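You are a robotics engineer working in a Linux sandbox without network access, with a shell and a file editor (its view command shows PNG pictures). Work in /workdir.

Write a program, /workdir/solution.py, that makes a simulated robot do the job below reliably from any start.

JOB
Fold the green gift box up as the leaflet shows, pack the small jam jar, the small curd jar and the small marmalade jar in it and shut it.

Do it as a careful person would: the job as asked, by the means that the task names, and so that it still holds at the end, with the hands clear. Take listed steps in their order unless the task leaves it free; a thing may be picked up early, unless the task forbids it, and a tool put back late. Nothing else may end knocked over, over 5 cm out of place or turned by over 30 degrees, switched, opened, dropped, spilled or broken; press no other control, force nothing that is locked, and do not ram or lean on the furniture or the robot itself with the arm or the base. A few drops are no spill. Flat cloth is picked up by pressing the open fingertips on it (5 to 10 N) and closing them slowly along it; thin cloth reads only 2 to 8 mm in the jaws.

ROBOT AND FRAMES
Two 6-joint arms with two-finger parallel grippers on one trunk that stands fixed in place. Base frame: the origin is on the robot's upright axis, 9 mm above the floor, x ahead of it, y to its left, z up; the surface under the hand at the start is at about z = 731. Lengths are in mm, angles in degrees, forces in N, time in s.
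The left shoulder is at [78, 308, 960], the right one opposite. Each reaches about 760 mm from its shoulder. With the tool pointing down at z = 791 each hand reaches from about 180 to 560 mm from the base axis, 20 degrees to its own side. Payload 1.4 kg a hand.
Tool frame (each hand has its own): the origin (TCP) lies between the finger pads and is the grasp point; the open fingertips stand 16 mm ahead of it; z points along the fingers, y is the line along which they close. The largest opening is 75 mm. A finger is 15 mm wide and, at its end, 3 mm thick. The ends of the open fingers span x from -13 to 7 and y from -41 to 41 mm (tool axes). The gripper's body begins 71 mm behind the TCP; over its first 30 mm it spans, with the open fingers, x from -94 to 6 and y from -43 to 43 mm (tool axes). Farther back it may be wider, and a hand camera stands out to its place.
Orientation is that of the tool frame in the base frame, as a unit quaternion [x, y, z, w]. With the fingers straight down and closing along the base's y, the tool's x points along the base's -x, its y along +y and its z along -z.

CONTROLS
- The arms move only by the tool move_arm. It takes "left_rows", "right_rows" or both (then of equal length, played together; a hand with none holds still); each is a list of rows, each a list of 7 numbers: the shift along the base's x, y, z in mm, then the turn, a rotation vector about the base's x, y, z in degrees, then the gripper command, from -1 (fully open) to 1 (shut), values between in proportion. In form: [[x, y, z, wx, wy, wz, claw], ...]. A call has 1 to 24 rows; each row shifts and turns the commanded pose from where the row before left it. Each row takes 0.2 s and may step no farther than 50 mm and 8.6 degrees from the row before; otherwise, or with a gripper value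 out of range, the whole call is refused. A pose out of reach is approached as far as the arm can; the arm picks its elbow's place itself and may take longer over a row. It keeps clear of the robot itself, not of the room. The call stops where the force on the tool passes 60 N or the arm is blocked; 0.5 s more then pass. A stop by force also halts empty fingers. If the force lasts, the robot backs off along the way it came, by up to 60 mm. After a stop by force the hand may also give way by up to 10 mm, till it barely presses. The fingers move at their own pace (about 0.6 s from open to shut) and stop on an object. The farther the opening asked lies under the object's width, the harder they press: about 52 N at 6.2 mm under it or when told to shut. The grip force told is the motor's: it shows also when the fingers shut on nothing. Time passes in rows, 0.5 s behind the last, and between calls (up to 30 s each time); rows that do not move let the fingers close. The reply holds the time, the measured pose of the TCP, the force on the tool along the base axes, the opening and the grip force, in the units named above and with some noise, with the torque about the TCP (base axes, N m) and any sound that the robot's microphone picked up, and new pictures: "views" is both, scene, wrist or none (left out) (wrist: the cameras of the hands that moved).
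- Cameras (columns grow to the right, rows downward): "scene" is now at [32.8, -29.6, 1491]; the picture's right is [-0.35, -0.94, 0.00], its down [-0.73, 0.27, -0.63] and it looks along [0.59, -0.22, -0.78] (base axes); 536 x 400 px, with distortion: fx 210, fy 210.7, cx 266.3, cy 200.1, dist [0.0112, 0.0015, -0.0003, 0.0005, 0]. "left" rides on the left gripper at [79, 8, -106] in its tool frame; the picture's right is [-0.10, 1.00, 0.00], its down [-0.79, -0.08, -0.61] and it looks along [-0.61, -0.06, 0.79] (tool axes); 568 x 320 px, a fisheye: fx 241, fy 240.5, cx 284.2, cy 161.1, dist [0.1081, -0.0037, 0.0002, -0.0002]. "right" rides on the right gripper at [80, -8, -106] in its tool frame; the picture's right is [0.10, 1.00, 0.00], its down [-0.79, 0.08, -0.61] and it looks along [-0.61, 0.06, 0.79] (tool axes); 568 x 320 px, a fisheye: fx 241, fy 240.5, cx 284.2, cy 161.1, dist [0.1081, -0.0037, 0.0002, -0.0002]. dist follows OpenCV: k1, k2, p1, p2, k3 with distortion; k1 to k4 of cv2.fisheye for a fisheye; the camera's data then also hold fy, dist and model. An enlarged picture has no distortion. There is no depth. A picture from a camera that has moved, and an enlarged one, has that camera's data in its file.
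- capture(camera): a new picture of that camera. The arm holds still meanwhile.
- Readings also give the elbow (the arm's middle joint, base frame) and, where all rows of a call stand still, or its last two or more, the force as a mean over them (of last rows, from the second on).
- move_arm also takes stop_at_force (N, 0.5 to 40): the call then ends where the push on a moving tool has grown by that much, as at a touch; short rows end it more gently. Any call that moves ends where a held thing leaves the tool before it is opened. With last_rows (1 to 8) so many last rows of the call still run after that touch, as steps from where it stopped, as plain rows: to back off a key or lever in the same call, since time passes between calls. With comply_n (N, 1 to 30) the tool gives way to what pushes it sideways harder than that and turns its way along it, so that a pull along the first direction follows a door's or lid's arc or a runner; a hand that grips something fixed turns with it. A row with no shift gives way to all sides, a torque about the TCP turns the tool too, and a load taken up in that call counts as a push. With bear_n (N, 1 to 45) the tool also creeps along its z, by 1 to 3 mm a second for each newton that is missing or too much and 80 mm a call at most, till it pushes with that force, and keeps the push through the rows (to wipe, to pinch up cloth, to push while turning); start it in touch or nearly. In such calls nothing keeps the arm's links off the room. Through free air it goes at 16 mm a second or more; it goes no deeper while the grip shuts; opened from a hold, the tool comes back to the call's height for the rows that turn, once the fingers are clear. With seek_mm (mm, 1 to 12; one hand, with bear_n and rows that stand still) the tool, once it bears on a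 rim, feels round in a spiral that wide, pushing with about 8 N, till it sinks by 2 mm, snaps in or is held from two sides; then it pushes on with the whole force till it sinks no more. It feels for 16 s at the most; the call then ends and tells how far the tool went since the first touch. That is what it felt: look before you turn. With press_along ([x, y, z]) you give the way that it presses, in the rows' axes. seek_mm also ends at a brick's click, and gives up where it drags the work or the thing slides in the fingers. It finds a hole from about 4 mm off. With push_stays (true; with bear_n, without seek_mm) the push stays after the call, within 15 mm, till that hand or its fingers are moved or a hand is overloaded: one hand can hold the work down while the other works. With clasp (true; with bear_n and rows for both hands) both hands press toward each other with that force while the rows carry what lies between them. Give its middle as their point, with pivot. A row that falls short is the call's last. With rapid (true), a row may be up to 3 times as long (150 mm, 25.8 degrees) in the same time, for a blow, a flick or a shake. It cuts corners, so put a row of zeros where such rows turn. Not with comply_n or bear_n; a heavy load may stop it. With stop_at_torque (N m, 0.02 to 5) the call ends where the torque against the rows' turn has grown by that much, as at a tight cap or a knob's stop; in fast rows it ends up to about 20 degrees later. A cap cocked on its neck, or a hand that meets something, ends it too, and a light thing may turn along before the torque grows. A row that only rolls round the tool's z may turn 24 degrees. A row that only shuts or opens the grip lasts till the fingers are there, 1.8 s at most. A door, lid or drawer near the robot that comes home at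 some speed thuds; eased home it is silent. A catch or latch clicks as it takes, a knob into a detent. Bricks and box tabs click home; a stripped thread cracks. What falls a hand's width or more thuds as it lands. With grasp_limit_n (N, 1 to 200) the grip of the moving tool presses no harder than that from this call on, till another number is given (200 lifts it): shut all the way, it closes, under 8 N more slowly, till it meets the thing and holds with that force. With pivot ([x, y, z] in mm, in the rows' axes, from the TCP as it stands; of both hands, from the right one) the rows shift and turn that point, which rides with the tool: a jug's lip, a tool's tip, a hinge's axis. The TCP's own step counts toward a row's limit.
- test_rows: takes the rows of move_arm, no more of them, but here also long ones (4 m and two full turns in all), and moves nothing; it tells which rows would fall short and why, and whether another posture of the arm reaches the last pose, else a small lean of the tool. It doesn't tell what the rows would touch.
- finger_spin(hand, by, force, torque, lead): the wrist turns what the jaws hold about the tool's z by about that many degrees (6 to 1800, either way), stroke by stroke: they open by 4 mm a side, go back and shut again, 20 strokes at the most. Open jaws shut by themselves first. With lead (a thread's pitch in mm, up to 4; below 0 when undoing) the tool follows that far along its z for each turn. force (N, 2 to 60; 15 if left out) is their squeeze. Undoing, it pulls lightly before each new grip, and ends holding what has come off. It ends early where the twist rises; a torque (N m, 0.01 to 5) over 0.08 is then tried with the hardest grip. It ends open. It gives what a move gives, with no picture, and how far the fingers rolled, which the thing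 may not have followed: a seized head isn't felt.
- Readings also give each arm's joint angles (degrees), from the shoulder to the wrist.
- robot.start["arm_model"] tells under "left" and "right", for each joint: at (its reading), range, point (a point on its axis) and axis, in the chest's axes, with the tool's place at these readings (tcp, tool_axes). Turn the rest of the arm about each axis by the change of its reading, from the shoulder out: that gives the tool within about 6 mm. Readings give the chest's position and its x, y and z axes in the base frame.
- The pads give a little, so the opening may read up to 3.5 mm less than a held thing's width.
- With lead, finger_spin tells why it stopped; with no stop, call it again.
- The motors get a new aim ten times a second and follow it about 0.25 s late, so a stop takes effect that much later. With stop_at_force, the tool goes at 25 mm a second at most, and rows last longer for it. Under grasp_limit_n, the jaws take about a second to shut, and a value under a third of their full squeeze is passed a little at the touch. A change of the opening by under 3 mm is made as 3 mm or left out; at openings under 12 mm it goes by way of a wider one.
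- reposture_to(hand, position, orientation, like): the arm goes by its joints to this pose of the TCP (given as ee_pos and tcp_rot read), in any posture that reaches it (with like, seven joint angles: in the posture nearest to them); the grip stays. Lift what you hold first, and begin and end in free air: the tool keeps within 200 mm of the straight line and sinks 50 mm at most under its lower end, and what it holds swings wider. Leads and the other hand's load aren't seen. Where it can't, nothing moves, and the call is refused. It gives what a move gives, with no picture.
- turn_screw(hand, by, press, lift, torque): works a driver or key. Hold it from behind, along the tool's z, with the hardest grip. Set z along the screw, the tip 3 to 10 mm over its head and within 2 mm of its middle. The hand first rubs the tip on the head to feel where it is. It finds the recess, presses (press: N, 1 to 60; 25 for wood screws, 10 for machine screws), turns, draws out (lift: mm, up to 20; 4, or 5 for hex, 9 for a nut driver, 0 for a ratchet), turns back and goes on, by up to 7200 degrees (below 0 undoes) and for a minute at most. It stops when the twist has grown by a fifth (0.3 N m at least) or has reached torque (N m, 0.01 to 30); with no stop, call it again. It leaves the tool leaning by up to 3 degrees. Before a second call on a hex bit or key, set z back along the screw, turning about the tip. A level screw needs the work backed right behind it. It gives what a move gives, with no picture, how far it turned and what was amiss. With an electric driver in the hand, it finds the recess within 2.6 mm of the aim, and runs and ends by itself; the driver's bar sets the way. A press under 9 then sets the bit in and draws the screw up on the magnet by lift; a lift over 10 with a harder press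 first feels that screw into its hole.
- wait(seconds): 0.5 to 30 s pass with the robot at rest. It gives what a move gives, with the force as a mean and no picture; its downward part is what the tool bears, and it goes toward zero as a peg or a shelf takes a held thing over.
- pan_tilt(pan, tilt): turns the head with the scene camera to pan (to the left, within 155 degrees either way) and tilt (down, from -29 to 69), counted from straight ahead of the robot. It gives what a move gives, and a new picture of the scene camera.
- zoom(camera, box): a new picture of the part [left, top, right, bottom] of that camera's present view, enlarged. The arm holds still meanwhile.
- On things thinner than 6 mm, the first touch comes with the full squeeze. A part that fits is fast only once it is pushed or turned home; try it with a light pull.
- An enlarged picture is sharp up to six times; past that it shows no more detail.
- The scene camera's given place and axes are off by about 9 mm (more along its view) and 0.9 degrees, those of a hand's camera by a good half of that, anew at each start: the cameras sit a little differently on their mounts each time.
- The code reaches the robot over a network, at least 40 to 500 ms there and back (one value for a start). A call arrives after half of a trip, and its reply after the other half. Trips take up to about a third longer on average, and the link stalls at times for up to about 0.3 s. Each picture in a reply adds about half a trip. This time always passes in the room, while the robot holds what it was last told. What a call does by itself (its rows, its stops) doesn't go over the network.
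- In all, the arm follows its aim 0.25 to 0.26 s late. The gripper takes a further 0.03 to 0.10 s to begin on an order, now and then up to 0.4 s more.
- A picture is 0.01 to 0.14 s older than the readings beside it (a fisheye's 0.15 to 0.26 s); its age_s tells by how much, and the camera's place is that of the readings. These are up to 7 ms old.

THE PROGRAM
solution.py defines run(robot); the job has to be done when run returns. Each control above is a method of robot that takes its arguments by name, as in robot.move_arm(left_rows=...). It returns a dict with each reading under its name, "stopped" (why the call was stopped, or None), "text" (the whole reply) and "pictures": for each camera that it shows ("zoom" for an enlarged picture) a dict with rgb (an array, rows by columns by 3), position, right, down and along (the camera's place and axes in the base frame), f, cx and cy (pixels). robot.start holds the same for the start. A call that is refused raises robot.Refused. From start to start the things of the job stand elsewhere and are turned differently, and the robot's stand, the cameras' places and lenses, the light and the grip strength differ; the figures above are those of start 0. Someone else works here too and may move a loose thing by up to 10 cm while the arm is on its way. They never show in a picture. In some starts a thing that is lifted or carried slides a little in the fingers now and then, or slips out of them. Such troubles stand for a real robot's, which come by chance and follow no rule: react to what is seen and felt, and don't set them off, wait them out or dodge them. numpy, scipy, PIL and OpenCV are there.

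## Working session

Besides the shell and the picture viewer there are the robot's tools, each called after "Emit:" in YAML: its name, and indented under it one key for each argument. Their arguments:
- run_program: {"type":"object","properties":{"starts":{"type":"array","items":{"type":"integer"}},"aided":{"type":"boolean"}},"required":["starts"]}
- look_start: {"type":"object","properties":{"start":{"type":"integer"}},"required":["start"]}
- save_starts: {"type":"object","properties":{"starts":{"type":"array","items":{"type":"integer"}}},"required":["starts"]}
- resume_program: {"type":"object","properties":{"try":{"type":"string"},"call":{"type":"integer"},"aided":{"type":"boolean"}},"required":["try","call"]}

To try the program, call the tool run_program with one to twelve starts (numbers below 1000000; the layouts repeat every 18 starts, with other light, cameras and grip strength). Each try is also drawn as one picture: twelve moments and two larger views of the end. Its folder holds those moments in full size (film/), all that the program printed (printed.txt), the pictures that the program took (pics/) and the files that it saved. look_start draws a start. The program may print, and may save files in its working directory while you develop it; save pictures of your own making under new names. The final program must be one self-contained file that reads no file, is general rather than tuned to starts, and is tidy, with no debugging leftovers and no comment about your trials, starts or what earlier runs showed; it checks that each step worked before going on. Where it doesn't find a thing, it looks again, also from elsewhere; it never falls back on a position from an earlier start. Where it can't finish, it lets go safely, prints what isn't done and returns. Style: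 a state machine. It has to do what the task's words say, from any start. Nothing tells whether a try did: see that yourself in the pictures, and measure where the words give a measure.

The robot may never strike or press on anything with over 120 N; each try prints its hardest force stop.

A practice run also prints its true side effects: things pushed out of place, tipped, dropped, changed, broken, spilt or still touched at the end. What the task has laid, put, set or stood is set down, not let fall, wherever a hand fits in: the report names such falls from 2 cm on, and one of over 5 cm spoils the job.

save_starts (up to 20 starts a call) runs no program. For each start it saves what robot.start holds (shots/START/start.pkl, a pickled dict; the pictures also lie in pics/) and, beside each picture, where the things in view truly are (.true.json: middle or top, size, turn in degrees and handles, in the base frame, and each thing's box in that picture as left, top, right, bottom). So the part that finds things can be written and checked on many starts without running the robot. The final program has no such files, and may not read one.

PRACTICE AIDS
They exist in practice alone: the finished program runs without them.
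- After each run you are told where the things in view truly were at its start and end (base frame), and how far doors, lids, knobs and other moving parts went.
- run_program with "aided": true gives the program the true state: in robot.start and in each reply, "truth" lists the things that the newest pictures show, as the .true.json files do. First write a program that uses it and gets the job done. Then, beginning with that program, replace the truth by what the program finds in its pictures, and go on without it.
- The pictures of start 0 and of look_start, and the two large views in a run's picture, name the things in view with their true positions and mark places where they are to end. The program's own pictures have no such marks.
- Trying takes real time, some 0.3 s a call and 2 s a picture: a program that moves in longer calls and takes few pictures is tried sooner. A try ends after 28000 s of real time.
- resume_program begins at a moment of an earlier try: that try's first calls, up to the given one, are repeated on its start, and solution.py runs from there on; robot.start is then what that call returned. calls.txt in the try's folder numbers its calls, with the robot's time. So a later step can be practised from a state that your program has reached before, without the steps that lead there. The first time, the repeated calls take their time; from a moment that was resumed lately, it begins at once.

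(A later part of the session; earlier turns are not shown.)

```bash
cd /workdir; ls; ls src dev; wc -l src/*; cat dev/mk.sh; cat dev/sm.sh; cat dev/c.sh; cat dev/lg.sh
```

```text
__pycache__
dev
old
pics
runs
shots
solution.py
src
start0
view
dev:
base.py
body.pkl
c.sh
cal.pkl
cal1.py
cal2.py
chk.py
d_see_old.py
dry.py
e1.py
e10.py
e11.py
e12.py
e13.py
e14.py
e15.py
e16.py
e17.py
e18.py
e19.py
e2.py
e20.py
e21.py
e22.py
e23.py
e24.py
e25.py
e26.py
e27.py
e28.py
e29.py
e3.py
e30.py
e31.py
e32.py
e33.py
e34.py
e35.py
e36.py
e37.py
e38.py
e39.py
e4.py
e40.py
e41.py
e42.py
e43.py
e44.py
e45.py
e46.py
e47.py
e48.py
e49.py
e5.py
e50.py
e51.py
e52.py
e53.py
e54.py
e55.py
e56.py
e57.py
e6.py
e7.py
e8.py
e9.py
ed.py
fing.py
fing2.py
geo0.py
gr.py
h.py
jp.py
jr.py
kid.py
lay.py
layouts.pkl
lg.sh
ll.py
ll.sh
lv.py
mk.sh
montage.py
off.py
ops.py
ops_old.py
ortho.npy
ortho.py
outl.py
peek.py
probe_an.py
probe_an2.py
probe_an3.py
pv.py
rng.py
ro.sh
sag.py
sag2.py
sil.py
sm.sh
split.py
split2.py
t1.py
t2.py
t_find.py
top.py
top2.py
top3.py
x1.py
x2.py
x3.py
xj.py

src:
a_geom.py
b_cam.py
c_arm.py
d_see.py
d_table.py
e_rig.py
f_hands.py
g_plan.py
h_walls.py
i_jars.py
j_lid.py
k_main.py
   190 src/a_geom.py
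   104 src/b_cam.py
   132 src/c_arm.py
   155 src/d_see.py
   195 src/d_table.py
   325 src/e_rig.py
    95 src/f_hands.py
   214 src/g_plan.py
   412 src/h_walls.py
   236 src/i_jars.py
   238 src/j_lid.py
   148 src/k_main.py
  2444 total
#!/bin/bash
# mk.sh "args of develop"  |  mk.sh final
cd /workdir
if [ "$1" = final ]; then cat src/[a-k]_*.py > solution.py; else cat src/[a-k]_*.py dev/h.py $2 > solution.py; echo "def run(robot): develop(robot,$1)" >> solution.py; [ -n "$3" ] && cat $3 >> solution.py; fi; python3 -m py_compile solution.py
#!/bin/bash
# sm.sh RUN [v]
for d in /workdir/runs/$1*; do echo "== $(basename $d)"; if [ -n "$2" ]; then grep -E '^(STATE|!!|END|  !)|LOST' $d/log.txt; else grep -E '^(!!|END|  !)|LOST' $d/log.txt | grep -v 'heard: click'; fi | sed -E 's/ +/ /g; s/Trying to //' | cut -c1-170; done
#!/bin/bash
sed -E 's/ +/ /g; s/\[ /[/g; s/ (rbe|lfe|lbe|rfe|ro|lo|rt|lt|ri|li|front|back)=(8[0-9]|9[0-9])( |$)/\3/g;s/ (rbe|lfe|lbe|rfe|ro|lo|rt|lt|ri|li|front|back)=(8[0-9]|9[0-9])( |$)/\3/g' | grep -v release | cut -c1-${1:-170}
#!/bin/bash
# lg.sh RUN FROMSTATE [n]
d=$(ls -d /workdir/runs/$1* | head -1); sed -n "/STATE.* $2 /,\$p" $d/log.txt | grep -v ' m release' | sed -E 's/\[ +/[/g; s/ +/ /g' | cut -c1-200 | head -${3:-60}
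```

```bash
cd /workdir; cat src/k_main.py; cat src/h_walls.py
```

```text
# ---------------------------------------------------------------- the state machine

def survey(job):
    """Finds the blank and the table, and chooses where to fold."""
    rig = job.rig
    rig.overview = rig.picture("scene", "pan_tilt", pan=job.choice((0, 25, -25)), tilt=58)
    rig.expect_box(0, 0, frame(450 * X))
    search_box(rig, "scene", [rig.folds])
    picture, (x, y) = rig.picture("scene"), rig.box[:2, 3]
    rig.travel({hand: aside(rig, hand, np.clip(x - 130, 290, 380), np.clip(170 + side * y, 0, 420), -25)
                for hand, side in zip(HANDS, (1, -1))})
    for hand in HANDS:
        rig.look(hand)
    job.table = Table(picture, rig.head_camera(picture), rig.box)
    job.plan = make_plan(job.table, rig.box)


def step_back(job):
    search_box(job.rig, "scene", job.shapes)
    require_fold(job.rig, "lid", 76, 105)


def recover(job):
    """Finds the box again after a mishap, from another camera at each try."""
    if job.plan:
        search_box(job.rig, job.choice(("scene", *HANDS)), job.shapes + [job.rig.folds])
        if wings_inside(job.rig):
            look_at_lid(job.rig, "right")
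    job.failures[State.RECOVER] = 0


class State(Enum):
    SURVEY = "find the blank"
    CLEAR = "stand the jars aside"
    PLACE = "slide the blank within reach"
    EDGES = "lift the blank's edges off the table"
    FRONT = "raise the front wall"
    BACK = "raise the back wall"
    TURN = "turn the box to the front"
    EARS = "fold the ears in"
    SIDES = "raise the side walls"
    LEFT_ROLL = "roll the left side wall in"
    RIGHT_ROLL = "roll the right side wall in"
    PACK = "pack the jars"
    WINGS = "fold the lid's wings"
    FLAP = "fold the tuck flap"
    LID = "lower the lid with its wings inside"
    TUCK = "tuck the flap in"
    SHUT = "press the lid home"
    CHECK = "see that the lid stays shut"
    RECOVER = "find the box again"


class Step(NamedTuple):
    """A state's work, the earlier states to go over when it fails, and the folds that it changes, in their order."""
    work: Callable
    rests_on: tuple = ()
    stages: list = []


def ears(wall, angle):
    return {f"{hand} {wall} ear": angle for hand in HANDS}


def roll_stages(hand):
    return [{"back": 84}, *(dict(zip(side_panels(hand), angles)) for angles in (SPRUNG_OPEN, LOCKED))]


STEPS = {
    State.SURVEY: Step(survey),
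    State.CLEAR: Step(clear_jars),
    State.PLACE: Step(place_blank, (State.CLEAR,)),
    State.EDGES: Step(lift_edges, (State.CLEAR, State.PLACE), [{"front": 18}, {"flap": 18}]),
    State.FRONT: Step(raise_front, (State.EDGES,), [{"front": 45}, {"front": 86, **ears("front", -35)}]),
    State.BACK: Step(raise_back, (State.EDGES,), [{"back": 38}, {"back": 82, "lid": -32, **ears("back", -35)}]),
    State.TURN: Step(turn_box),
    State.EARS: Step(fold_ears, (State.TURN,), [{"right front ear": 85}, {"right back ear": 85},
                                                {"left front ear": 85, "front": 66}, {"left back ear": 85, "back": 60}]),
    State.SIDES: Step(raise_sides, (State.TURN,), [{"front": 80}, {"right outer": 37}, {"left outer": 37}]),
    State.LEFT_ROLL: Step(roll_left_side, (State.TURN, State.SIDES), roll_stages("left")),
    State.RIGHT_ROLL: Step(roll_right_side, (State.TURN, State.SIDES), roll_stages("right")),
    State.PACK: Step(pack_jars, (State.TURN,)),
    State.WINGS: Step(fold_wings, (State.TURN,), [{"left wing": 55}, {"right wing": 55}]),
    State.FLAP: Step(fold_flap, (State.TURN,), [{"flap": 65}, {"lid": -10}]),
    State.LID: Step(lower_lid, (State.TURN,), [{"left wing": 88}, {"right wing": 88}, {"lid": 18}, LID_PLACES[0]]),
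    State.TUCK: Step(tuck_flap, (State.LID,), LID_PLACES),
    State.SHUT: Step(press_lid, (State.LID, State.TUCK), LID_PLACES),
    State.CHECK: Step(step_back, (State.LID, State.TUCK, State.SHUT), LID_PLACES),
    State.RECOVER: Step(recover),
}
TRIES = 4


class Job:
    """Runs the states in their order. When one fails, the hands let go, the box is found again and it starts over."""

    def __init__(self, rig):
        self.rig = rig
        self.table = self.plan = self.state = None
        self.shapes = []
        self.filled = set()
        self.done = {State.RECOVER}
        self.failures = Counter()

    def choice(self, ways):
        """Another of the ways for each new try at a state."""
        return ways[self.failures[self.state] % len(ways)]

    def to_do(self):
        return [state for state in State if state not in self.done]

    def release(self):
        """Takes the load off both hands, opens them and draws them clear."""
        rig = self.rig
        for hand in HANDS:
            barbed = rig.folds[f"{hand} wing"] > 120
            pose, opening = rig.pose(hand), min(FULL_OPENING, rig.width(hand) + (50 if barbed else 14))
            for goal in (pose, Goal(pose, opening), backed(pose, 50), up(backed(pose, 50), 70)):
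                with contextlib.suppress(Trouble):
                    rig.go(hand, goal, speed=100, grasp_limit_n=200)

    def step(self, state):
        """Does the state's work and returns the next state, or None at the end."""
        self.state, step = state, STEPS[state]
        if state is not State.RECOVER:
            self.shapes = list(itertools.accumulate(step.stages, operator.or_, initial=dict(self.rig.folds)))
        try:
            step.work(self)
        except (Trouble, ValueError, cv2.error) as trouble:
            print(f"Trying to {state.value}: {trouble}.")
            self.release()
            self.failures[state] += 1
            if self.failures[state] == TRIES:
                return None
            self.done -= set(step.rests_on)
            return State.RECOVER
        self.done.add(state)
        return next(iter(self.to_do()), None)


def run(robot):
    job, state = Job(Rig(robot)), State.SURVEY
    while state:
        state = job.step(state)
    left = "; ".join(state.value for state in job.to_do())
    print(f"Not done: {left}." if left else "The box is folded, packed and shut.")


# ---------------------------------------------------------------- leaflet step 2: front and back walls

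FRONT_CREASE = vec(0, -HALF_Y, BOARD / 2)
PRISING_FORCES = ((10, 2), (10, 2), (14, 7), (8, 2), (14, 2))  # the fingers' squeeze and the whole hand's shove
CREASE_SETTING = 2.5  # seconds for which a crease is held, so that it springs back less


def prise_up(rig, name, edge, squeeze, shove):
    """Bends a flat panel up: one finger presses behind its crease while the other squeezes its free edge."""
    hand, span, gap = "right", 74, 5.5
    out, edge = np.sign(edge[1]) * Y, vec(*edge, 0)
    axis = np.cross(out, Z)

    def standing(lean):
        level = up(about(edge, lean * Y) @ hand_pose(edge + (gap - span / 2) * out, 180), 6 * sin(lean))
        return about(edge + gap * out, -2.4 * axis) @ level

    def goal(pose, inner, outer, opening):
        arm = pose[:3, 1] * np.sign(pose[:3, 1] @ out) * span / 2000
        return Goal(pose, opening, inner + outer, np.cross(arm, outer - inner))

    def tipped(angle):
        return about(edge - (span - gap) * out + BOARD * Z, angle * axis) @ shifted(landed, *(-gap / 2 * out))

    landed = max(map(standing, range(0, 31, 3)), key=lambda pose: min(joint_margin(hand, rig.box @ pose), 20))
    holding = -(27.5 + 0.75 * shove) * Z - shove * out
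    rig.travel({hand: Goal(backed(landed, 60), span), "left": aside(rig, "left")})
    rig.go(hand, up(landed, 12))
    rig.look(hand)
    rig.settle(hand, tolerance=2.5)
    rig.go(hand, goal(landed, -Z, -Z, span), speed=30)
    rig.go(hand, goal(landed, -20 * Z, -8 * Z, span), speed=100)
    rig.go(hand, goal(tipped(0), holding, -5 * Z, 0), grasp_limit_n=squeeze, rest=2)
    angle = 0
    while angle < 24 and rig.width(hand) > 57:
        angle += 8
        rig.go(hand, goal(tipped(angle), holding, 4 * Z, 0), speed=40)
    rig.go(hand, goal(tipped(angle), -10 * Z, 0 * Z, FULL_OPENING), rest=1)
    rig.go(hand, tipped(angle), backed(tipped(angle), 25), backed(landed, 80), grasp_limit_n=200)
    rig.folds[name] = 12
    rig.expect_box(8, 2)
    rig.look(hand, name, doubt=6)


def lift_edge(rig, name, edge):
    """Each stroke leaves the edge higher, and so gives the next one a better hold. After a slip the forces change."""
    slips = 0
    for _ in range(7):
        before = rig.folds[name]
        if before < 14:
            prise_up(rig, name, edge, *PRISING_FORCES[slips % len(PRISING_FORCES)])
            slips += rig.folds[name] < max(before + 1, 4)
    require_fold(rig, name, 11, 105)


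def lift_edges(job):
    lift_edge(job.rig, "front", (30, -LID_Y))
    lift_edge(job.rig, "flap", (0, END_Y))


def pusher(tip, elevation, lean):
    """Fingers at tip whose wrist rises from the lid's side by elevation and leans toward the robot."""
    return pointing(tip, vec(sin(lean), cos(elevation) * cos(lean), sin(elevation) * cos(lean)), X)


def wall_stroke(side, steps, radius, drag=0.0):
    """Goals on the outside of the back (side 1) or front wall (-1); steps: wall angle, elevation, force."""
    goals = []
    for angle, elevation, force in steps:
        along, inward = vec(0, side * cos(angle), sin(angle)), vec(0, -side * sin(angle), cos(angle))
        tip = vec(-30, side * HALF_Y, BOARD / 2) + radius * along - 4.2 * inward
        goals.append(Goal(pusher(tip, 90 - side * (90 - elevation), 10), 0,
                          force * inward + min(force, 12) * drag * along))
    return goals


def raise_front(job):
    """The wall is folded far over, since it springs back by nearly half."""
    rig, hand, other = job.rig, "right", "left"
    if rig.folds["front"] > 75:
        return
    hold = pusher((-30, 31, 4), 61, 15)
    over = wall_stroke(-1, [(8, 45, 0), (25, 45, 1), (45, 45, 3), (65, 45, 4), (90, 45, 4.5),
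                            (115, 45, 5), (136, 55, 7), (146, 60, 19), (157, 63, 27)], 52)
    back = wall_stroke(-1, [(148, 60, 8), (130, 50, 3), (105, 50, 1), (85, 45, 0), (65, 45, 0)], 52)
    rig.travel({hand: Goal(up(hold, 80), 0), other: Goal(shifted(over[0].pose, 0, -35, 70), 0)})
    press(rig, hand, hold, 22)
    rig.go(other, shifted(over[0].pose, 0, -30, 8))
    rig.look(other, "front", doubt=4)
    rig.go(other, shifted(over[0].pose, 0, -22, 0))
    rig.settle(other)
    rig.go(other, *over, speed=80, rest=2)
    rig.go(other, *back, shifted(back[-1].pose, 0, -40, 70), speed=100)
    before, ears = dict(rig.folds), [f"{side} front ear" for side in HANDS]
    rig.folds.update(dict.fromkeys(ears, -35), front=86)
    rig.look(other, "front", *ears, doubt=6, otherwise=[before])
    lift_off(rig, hand, 60)
    require_fold(rig, "front", 70, 105)


def pull_lid_up(rig, hand):
    """Pinches the flap and swings the lid up taut, so that only the back wall's crease gives."""
    def entering(y, z):
        return Goal(pusher(vec(0, END_Y + y, z) + 15 * vec(0, -sin(33), cos(33)), 33, 10), 30)

    def on_flap(back, lid, flap, pull=0):
        tip = carry(panel_frames({"back": back, "lid": lid, "flap": flap})["flap"], (0, END_Y - 20, BOARD / 2))
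        return Goal(pusher(tip, back + lid + flap, 10), push=pull * vec(0, cos(back + 15), sin(back + 15)))

    rig.go(hand, entering(25, 15))
    rig.look(hand, "flap", doubt=4)
    rig.go(hand, entering(20, 5))
    rig.settle(hand)
    grip, sprung = on_flap(5, 4, 22).pose, on_flap(41, 0, 13).pose
    rig.go(hand, entering(-14, 5), grip, Goal(grip, 0), speed=100, rest=2, grasp_limit_n=200)
    require_card(rig, hand)
    rig.go(hand, *[on_flap(*step, 4) for step in ((20, 3, 18), (42, 2, 12), (65, 2, 6), (88, 2, -2))], speed=100)
    require_card(rig, hand)
    rig.folds.update(back=38)
    rig.go(hand, on_flap(65, 1, 6, 2), sprung, Goal(sprung, 24), None, backed(sprung, 45), speed=120)


def raise_back(job):
    """Once the lid has been pulled up, a finger gets behind the wall and folds it far over."""
    rig, hand, other = job.rig, "right", "left"
    if rig.folds["back"] > 70:
        return
    hold, outside = pusher((-22, -24, 4), 107, 7), Goal(pusher((0, END_Y + 10, 85), 33, 10), 0)
    rig.travel({hand: outside, other: Goal(up(hold, 90), 0)})
    press(rig, other, hold, 22)
    if rig.folds["back"] < 28:
        pull_lid_up(rig, hand)
    before = dict(rig.folds)
    rig.go(hand, outside, pusher((-30, 170, 25), 33, 10), speed=120)
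    rig.go(hand, *wall_stroke(1, [(25, 30, 0), (45, 30, 1), (65, 32, 2)], 58), speed=80)
    hold = rig.goal[other]
    for steps in ([(78, 32, 3), (90, 32, 4), (100, 33, 8), (112, 36, 11)], [(124, 41, 11), (136, 46, 12)],
                  [(146, 50, 21), (157, 53, 29)]):
        counter = [hold._replace(push=hold.push + 0.4 * force * sin(angle) * Y) for angle, _, force in steps]
        rig.move({hand: wall_stroke(1, steps, 59, 0.15), other: counter}, speed=70, rest=1)
    time.sleep(CREASE_SETTING)
    back = wall_stroke(1, [(148, 52, 9), (130, 46, 3), (105, 38, 1), (85, 33, 0), (65, 30, 0)], 58)
    rig.move({hand: back, other: [hold]}, speed=100)
    rig.folds.update({f"{side} back ear": -35 for side in HANDS}, back=82, lid=-32)
    rig.go(hand, shifted(back[-1].pose, 0, 130, 30))
    lift_off(rig, other, 100)
    rig.look(other, "front", "back", "lid", "flap", doubt=8, otherwise=[before])
    require_fold(rig, "back", 62, 105)


def front_grip(hand, angle, x, lean):
    return about(FRONT_CREASE, (90 - angle) * X) @ sided(hand, hand_pose((x, -HALF_Y, 39.5), 180, (lean, 0)))


def holding_front(pose, down, torque):
    """Presses down through the front wall's crease, and the wall inward with a torque."""
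    lever = (vec(pose[0, 3], *FRONT_CREASE[1:]) - pose[:3, 3]) / 1000
    return Goal(pose, None, -down * Z, np.cross(lever, -down * Z) - torque * X)


def pinch_front(rig, hand, x, lean):
    def pose():
        angle = rig.folds["front"]
        return shifted(front_grip(hand, 92, x, lean), 0, -55 * cos(angle) - 1.5, WALL * (sin(angle) - 1))

    rig.go(hand, Goal(up(pose(), 95), 36), up(pose(), 45))
    rig.look(hand, "front")
    rig.go(hand, up(pose(), 35), pose(), speed=100)
    rig.go(hand, Goal(pose(), 0), grasp_limit_n=200, rest=2)
    require_card(rig, hand)


def hold_front(rig, hand):
    pinch_front(rig, hand, 45, 32)
    rig.folds["front"] = np.clip(rig.folds["front"], 86, 90)
    rig.go(hand, holding_front(front_grip(hand, rig.folds["front"], 45, 32), 14, 0.02), speed=80)


def turn_box(job):
    """Takes the box by its front wall and slides it round till it faces the robot."""
    rig, hand, other, target = job.rig, "right", "left", job.plan.facing
    if remoteness(rig.box, target) < 28 or wings_inside(rig):
        return
    over_lid = [waypoint(rig, hand, (0, 240, 230))] if rig.pose(hand)[1, 3] > 100 else []
    rig.travel({other: aside(rig, other)})
    rig.go(hand, *over_lid, waypoint(rig, hand, (30, 20, 240)))
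    pinch_front(rig, hand, 30, 25)
    held, start = holding_front(up(front_grip(hand, 88, 30, 25), 3), 0, 0.04), rig.box
    rig.go(hand, *[held._replace(pose=inverse(start) @ between(start, target, share) @ held.pose)
                   for share in np.linspace(0, 1, 6)], speed=120)
    rig.settle(hand, tolerance=5)
    rig.expect_box(6, 3, target)
    rig.folds["front"] = 80
    let_go(rig, hand)
    rig.look(hand, "front", "back", "lid")
    distance, angle = offset(rig.box, target)
    require(distance < 25 and angle < 10, "the box hasn't come round")


# ---------------------------------------------------------------- leaflet step 3: ears

def fold_ear(rig, hand, wall, force):
    name, front = f"{hand} {wall} ear", wall == "front"
    sagged = 78 if rig.folds[f"{OTHER[hand]} {wall} ear"] < -20 else 64 if front else 56

    def outside(angle, push=0.0, gap=5, reach=34, lift=0):
        leaning_wall = min(rig.folds[wall], np.interp(angle, (40, 140), (95, sagged)))
        T = panel_frames({wall: leaning_wall, f"right {wall} ear": angle})[f"right {wall} ear"]
        tip = carry(T, (EAR_X + reach, -76 if front else 76, -gap)) + lift * Z
        if front:
            pose = hand_pose(tip, 32, (np.interp(angle, (90, 150), (22, 12)), -12))
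        else:
            pose = hand_pose(tip, np.interp(angle, (20, 70), (60, 32)), (np.interp(angle, (20, 70), (34, 20)), -22))
        return sided(hand, Goal(pose, 0, push * T[:3, 2]))

    def under_wing(angle, dx, dy, z=13):
        x, y, _ = carry(panel_frames({wall: rig.folds[wall], "right back ear": angle})["right back ear"], (137, 72, 0))
        return sided(hand, Goal(hand_pose((x + dx, y + dy, z), 88, (52, -15)), 0))

    angle = rig.folds[name]
    hooked = not front and angle < 25
    rig.go(hand, *((under_wing(angle, 45, -50, 70), under_wing(angle, 30, 10, 22)) if hooked else
                   (outside(angle + 25, 0, 0, 85, 70), outside(angle, 0, 5, 75))))
    rig.look(hand, wall, name, doubt=6)
    angle, hook = rig.folds[name], []
    if hooked:
        rig.go(hand, under_wing(angle, 15, 22, 16), under_wing(angle, -18, 22))
        hook, angle = [under_wing(angle, -18, 10), under_wing(max(angle, 0), -18, 8, 15)], max(angle, 0) + 25
    else:
        rig.go(hand, outside(angle, 0, 18, 65), outside(angle, 0, 18))
    rig.settle(hand, tolerance=2.5)
    rig.go(hand, *hook, *[outside(a, np.interp(a, (-35, 5, 158), (0, force, 3))) for a in np.linspace(angle, 158, 8)],
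           speed=80, rest=1)
    rig.go(hand, outside(130, 1.3), outside(100), outside(70, 0, 8), outside(55, 0, 15, 45, 70), speed=110)
    rig.folds.update({name: 85, wall: sagged + 2})
    rig.look(hand, wall, name, doubt=7, otherwise=[{name: angle, wall: 82} for angle in (-25, 10, 45)])
    require_fold(rig, name, 74, 125)


def fold_ears(job):
    rig = job.rig
    for hand in ("right", "left"):
        other, walls = OTHER[hand], [wall for wall in ("front", "back") if rig.folds[f"{hand} {wall} ear"] < 74]
        if walls:
            rig.travel({hand: sided(hand, hand_pose((170, -60, 110), 60, (20, -10)))})
            rig.travel({other: waypoint(rig, other, (-110 if hand == "right" else 110, -20, 150))})
            press(rig, other, sided(hand, hand_pose((-32, -3, 4), 90, (-17, -20))), 22)
            for wall in walls:
                fold_ear(rig, hand, wall, job.choice((1.2, 2, 2.8)))
            lift_off(rig, other, 110)


# ---------------------------------------------------------------- leaflet steps 4 and 5: side walls

SPRUNG_OPEN, LOCKED = (50, 38, 70), (90, 92, 88)  # folds of the outer wall, the wall top and the inner wall


def side_panels(hand):
    return [f"{hand} {name}" for name in ("outer", "top", "inner")]


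def require_rolled(rig, hand):
    rig.look(hand, *side_panels(hand), otherwise=[dict(zip(side_panels(hand), SPRUNG_OPEN))])
    require_fold(rig, f"{hand} outer", 78, 102)


def raise_side(rig, hand):
    """The other hand lifts the box by its front wall, so that a finger gets under the side wall.

    The front wall is left leaning, which keeps its ear off the rising side.
    """
    other = OTHER[hand]

    def low(x):
        return sided(hand, hand_pose((x, -25, 9), 90, (48, -15)))

    def under(angles, reach, force, dip, lean):
        T = panel_frames(dict(zip(side_panels("right"), angles)))["right inner"]
        pose = hand_pose(carry(T, (INNER_X + reach, -6, -3.5)), 90, lean)
        return sided(hand, Goal(pose, 0, -force * vec(cos(dip), 0, sin(dip))))

    rig.travel({hand: Goal(up(low(END_X + 25), 90), 0)})
    rig.go(hand, up(low(END_X + 25), 15))
    pinch_front(rig, other, 45, 22)
    grip = front_grip(other, 80, 45, 22)
    rig.go(other, holding_front(grip, 2, 0.04), up(front_grip(other, 72, 45, 22), 30))
    rig.folds["front"] = 80
    rig.go(hand, low(END_X + 25), low(END_X - 16), speed=100)
    rig.go(other, holding_front(grip, 2, 0.04), holding_front(grip, 14, 0.04), speed=80)
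    require_card(rig, other)
    rig.go(hand, *[under(*step) for step in (
        ((15, 5, 5), 45, 0.4, -65, (48, -15)), ((40, 8, 8), 42, 0.7, -35, (50, -15)),
        ((62, 8, 6), 40, 1, -10, (52, -20)), ((84, 10, 8), 40, 1.3, 10, (52, -25)))], speed=100)
    rig.go(hand, *[under((angle, 4, 3), 40, 0, 0, (52, -20)) for angle in (62, 45, 28)])
    before = dict(rig.folds)
    rig.folds.update(zip(side_panels(hand), (40, 3, 2)))
    rig.expect_box(5, 2)
    rig.look(hand, *side_panels(hand), otherwise=[before])
    rig.go(hand, up(low(END_X + 25), 50), up(low(END_X + 15), 125), beside(hand))
    require_fold(rig, f"{hand} outer", 25, 80)


def pull_back_upright(rig, hand):
    """Pulls the sagging back wall upright by its ear, which is turned in past the front ear."""
    name, upright = f"{hand} back ear", np.interp(rig.box[0, 3], (410, 470), (60, 42))

    def grip(wall, ear=90):
        T = panel_frames({"back": wall, "right back ear": ear})["right back ear"]
        return sided(hand, hand_pose(carry(T, (EAR_X + 29, HALF_Y + 28, BOARD / 2)), 90, (0, upright - wall)))

    def held(wall, down):
        pose = grip(wall, 108)
        return Goal(pose, None, -down * Z, X * (np.cross(HALF_Y * Y - pose[:3, 3], -down * Z)[0] / 1000 + 0.03))

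    rig.go(hand, Goal(shifted(grip(rig.folds["back"], rig.folds[name]), 0, -20, 65), 32))
    rig.look(hand, "back", "front", name)
    pose = grip(rig.folds["back"], rig.folds[name])
    rig.go(hand, shifted(pose, 0, -15, 40), pose, speed=100)
    rig.settle(hand, tolerance=2)
    rig.go(hand, Goal(pose, 0), rest=2)
    require_card(rig, hand)
    rig.go(hand, *map(held, np.linspace(rig.folds["back"], 94, 4), (1, 4, 10, 16)), speed=80, rest=2)
    rig.go(hand, Goal(grip(86), push=-2 * Z), speed=80)
    rig.folds["back"] = 85
    let_go(rig, hand)
    rig.expect_box(5, 2)
    rig.look(hand, "back", "front", name)
    require_fold(rig, "back", 79, 95)


def roll_side(rig, hand):
    """Rolls a raised side wall in between the open fingers, and slides its tab into the slot."""
    other = OTHER[hand]
    hold = rig.goal[other]

    def astride(x, z, lean, span, push=(0, 0), opening=None):
        """The outer fingertip is at (x, z). A level push aims at the holding hand, lest the box turn."""
        middle = vec(x - span / 2 * cos(lean), np.interp(lean, (30, 60), (3, -7)), z + span / 2 * sin(lean))
        pose = about(middle, lean * Y) @ hand_pose(middle, 90, (0, -22))
        return sided(hand, Goal(pose, opening or span, vec(push[0], 0.2 * min(0, push[0]), push[1])))

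    def work(steps, **options):
        goals = [astride(*step) for step in steps]
        rig.move({hand: goals, other: [hold._replace(push=hold.push - 0.6 * goal.push[0] * X) for goal in goals]},
                 **options)

    rig.travel({hand: astride(255, 110, 55, 45)})
    rig.go(hand, astride(245, 22, 62, 40), astride(200, 18, 62, 40))
    rig.look(hand, *side_panels(hand), "back", "front", doubt=4)
    work([(175, 25, 62, 45), (148, 42, 64, 62, (-1, 0)), (122, 50, 65, 70, (-1.5, -0.3)),
          (96, 47, 60, 65, (-2.8, -2.3)), (95, 40, 46, 51, (-2, -4.5))], speed=60, rest=1)
    rig.folds.update(zip(side_panels(hand), (90, 65, max(13, rig.folds[f"{hand} inner"] - 10))))
    rig.expect_box(6, 4)
    with contextlib.suppress(Trouble):
        rig.look(hand, *side_panels(hand))
    work([(95, 48, 30, 31, (-1.2, -7.5)), (95, 45, 14, 28, (-1, -7)), (95, 28, 4, 29, (-1, -5)),
          (95, 13, -3, 30, (-1, -3.5))], speed=60, rest=2)
    work([(95, 13, -3, 22, (-1, -1)), (95, 14, -2, 10, (0, 0), 8)], rest=2)
    work([(95, 12, -3, 10, (6, -10), 8)], speed=60, rest=2)
    work([(103, 6, -5, 18, (7.5, -7))], speed=20, rest=2)
    work([(103, 8, -2, 20), (105, 10, 0, 30), (105, 90, 0, 30)], speed=100)
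    rig.folds.update(zip(side_panels(hand), (90, 80, 100)))
    rig.expect_box(5, 2)
    require_rolled(rig, hand)
    let_go(rig, other)
    rig.go(other, beside(other))


def lock_side(rig, hand):
    """Presses on a rolled wall, so that its tab clicks home."""
    rim = sided(hand, hand_pose((85, 0, 66), 15, (0, -10)))
    rig.go(hand, Goal(up(rim, 30), 0), up(rim, 8))
    require_rolled(rig, hand)
    rig.settle(hand)
    rig.go(hand, Goal(rim, push=-2 * Z), Goal(rim, push=-15 * Z), speed=30, rest=1)
    lift_off(rig, hand, 60)
    rig.folds.update(zip(side_panels(hand), LOCKED))
    rig.folds.update({f"{hand} front ear": 90, f"{hand} back ear": 90}, front=89, back=89)
    require_rolled(rig, hand)


def raise_sides(job):
    rig = job.rig
    for hand in ("right", "left"):
        other = OTHER[hand]
        if rig.folds[f"{hand} outer"] < 25:
            raise_side(rig, hand)
            if hand == "left":
                rig.go(other, holding_front(front_grip(other, 92, 45, 22), 14, 0.07), speed=60, rest=1)
                rig.folds["front"] = 85
            let_go(rig, other)


def finish_side(rig, hand):
    other = OTHER[hand]
    if rig.folds[f"{hand} outer"] < 78:
        rig.travel({other: up(beside(other), 15)})
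        if rig.folds["back"] < 82:
            pull_back_upright(rig, other)
        hold_front(rig, other)
        roll_side(rig, hand)
    lock_side(rig, hand)


def roll_left_side(job):
    finish_side(job.rig, "left")


def roll_right_side(job):
    finish_side(job.rig, "right")
```

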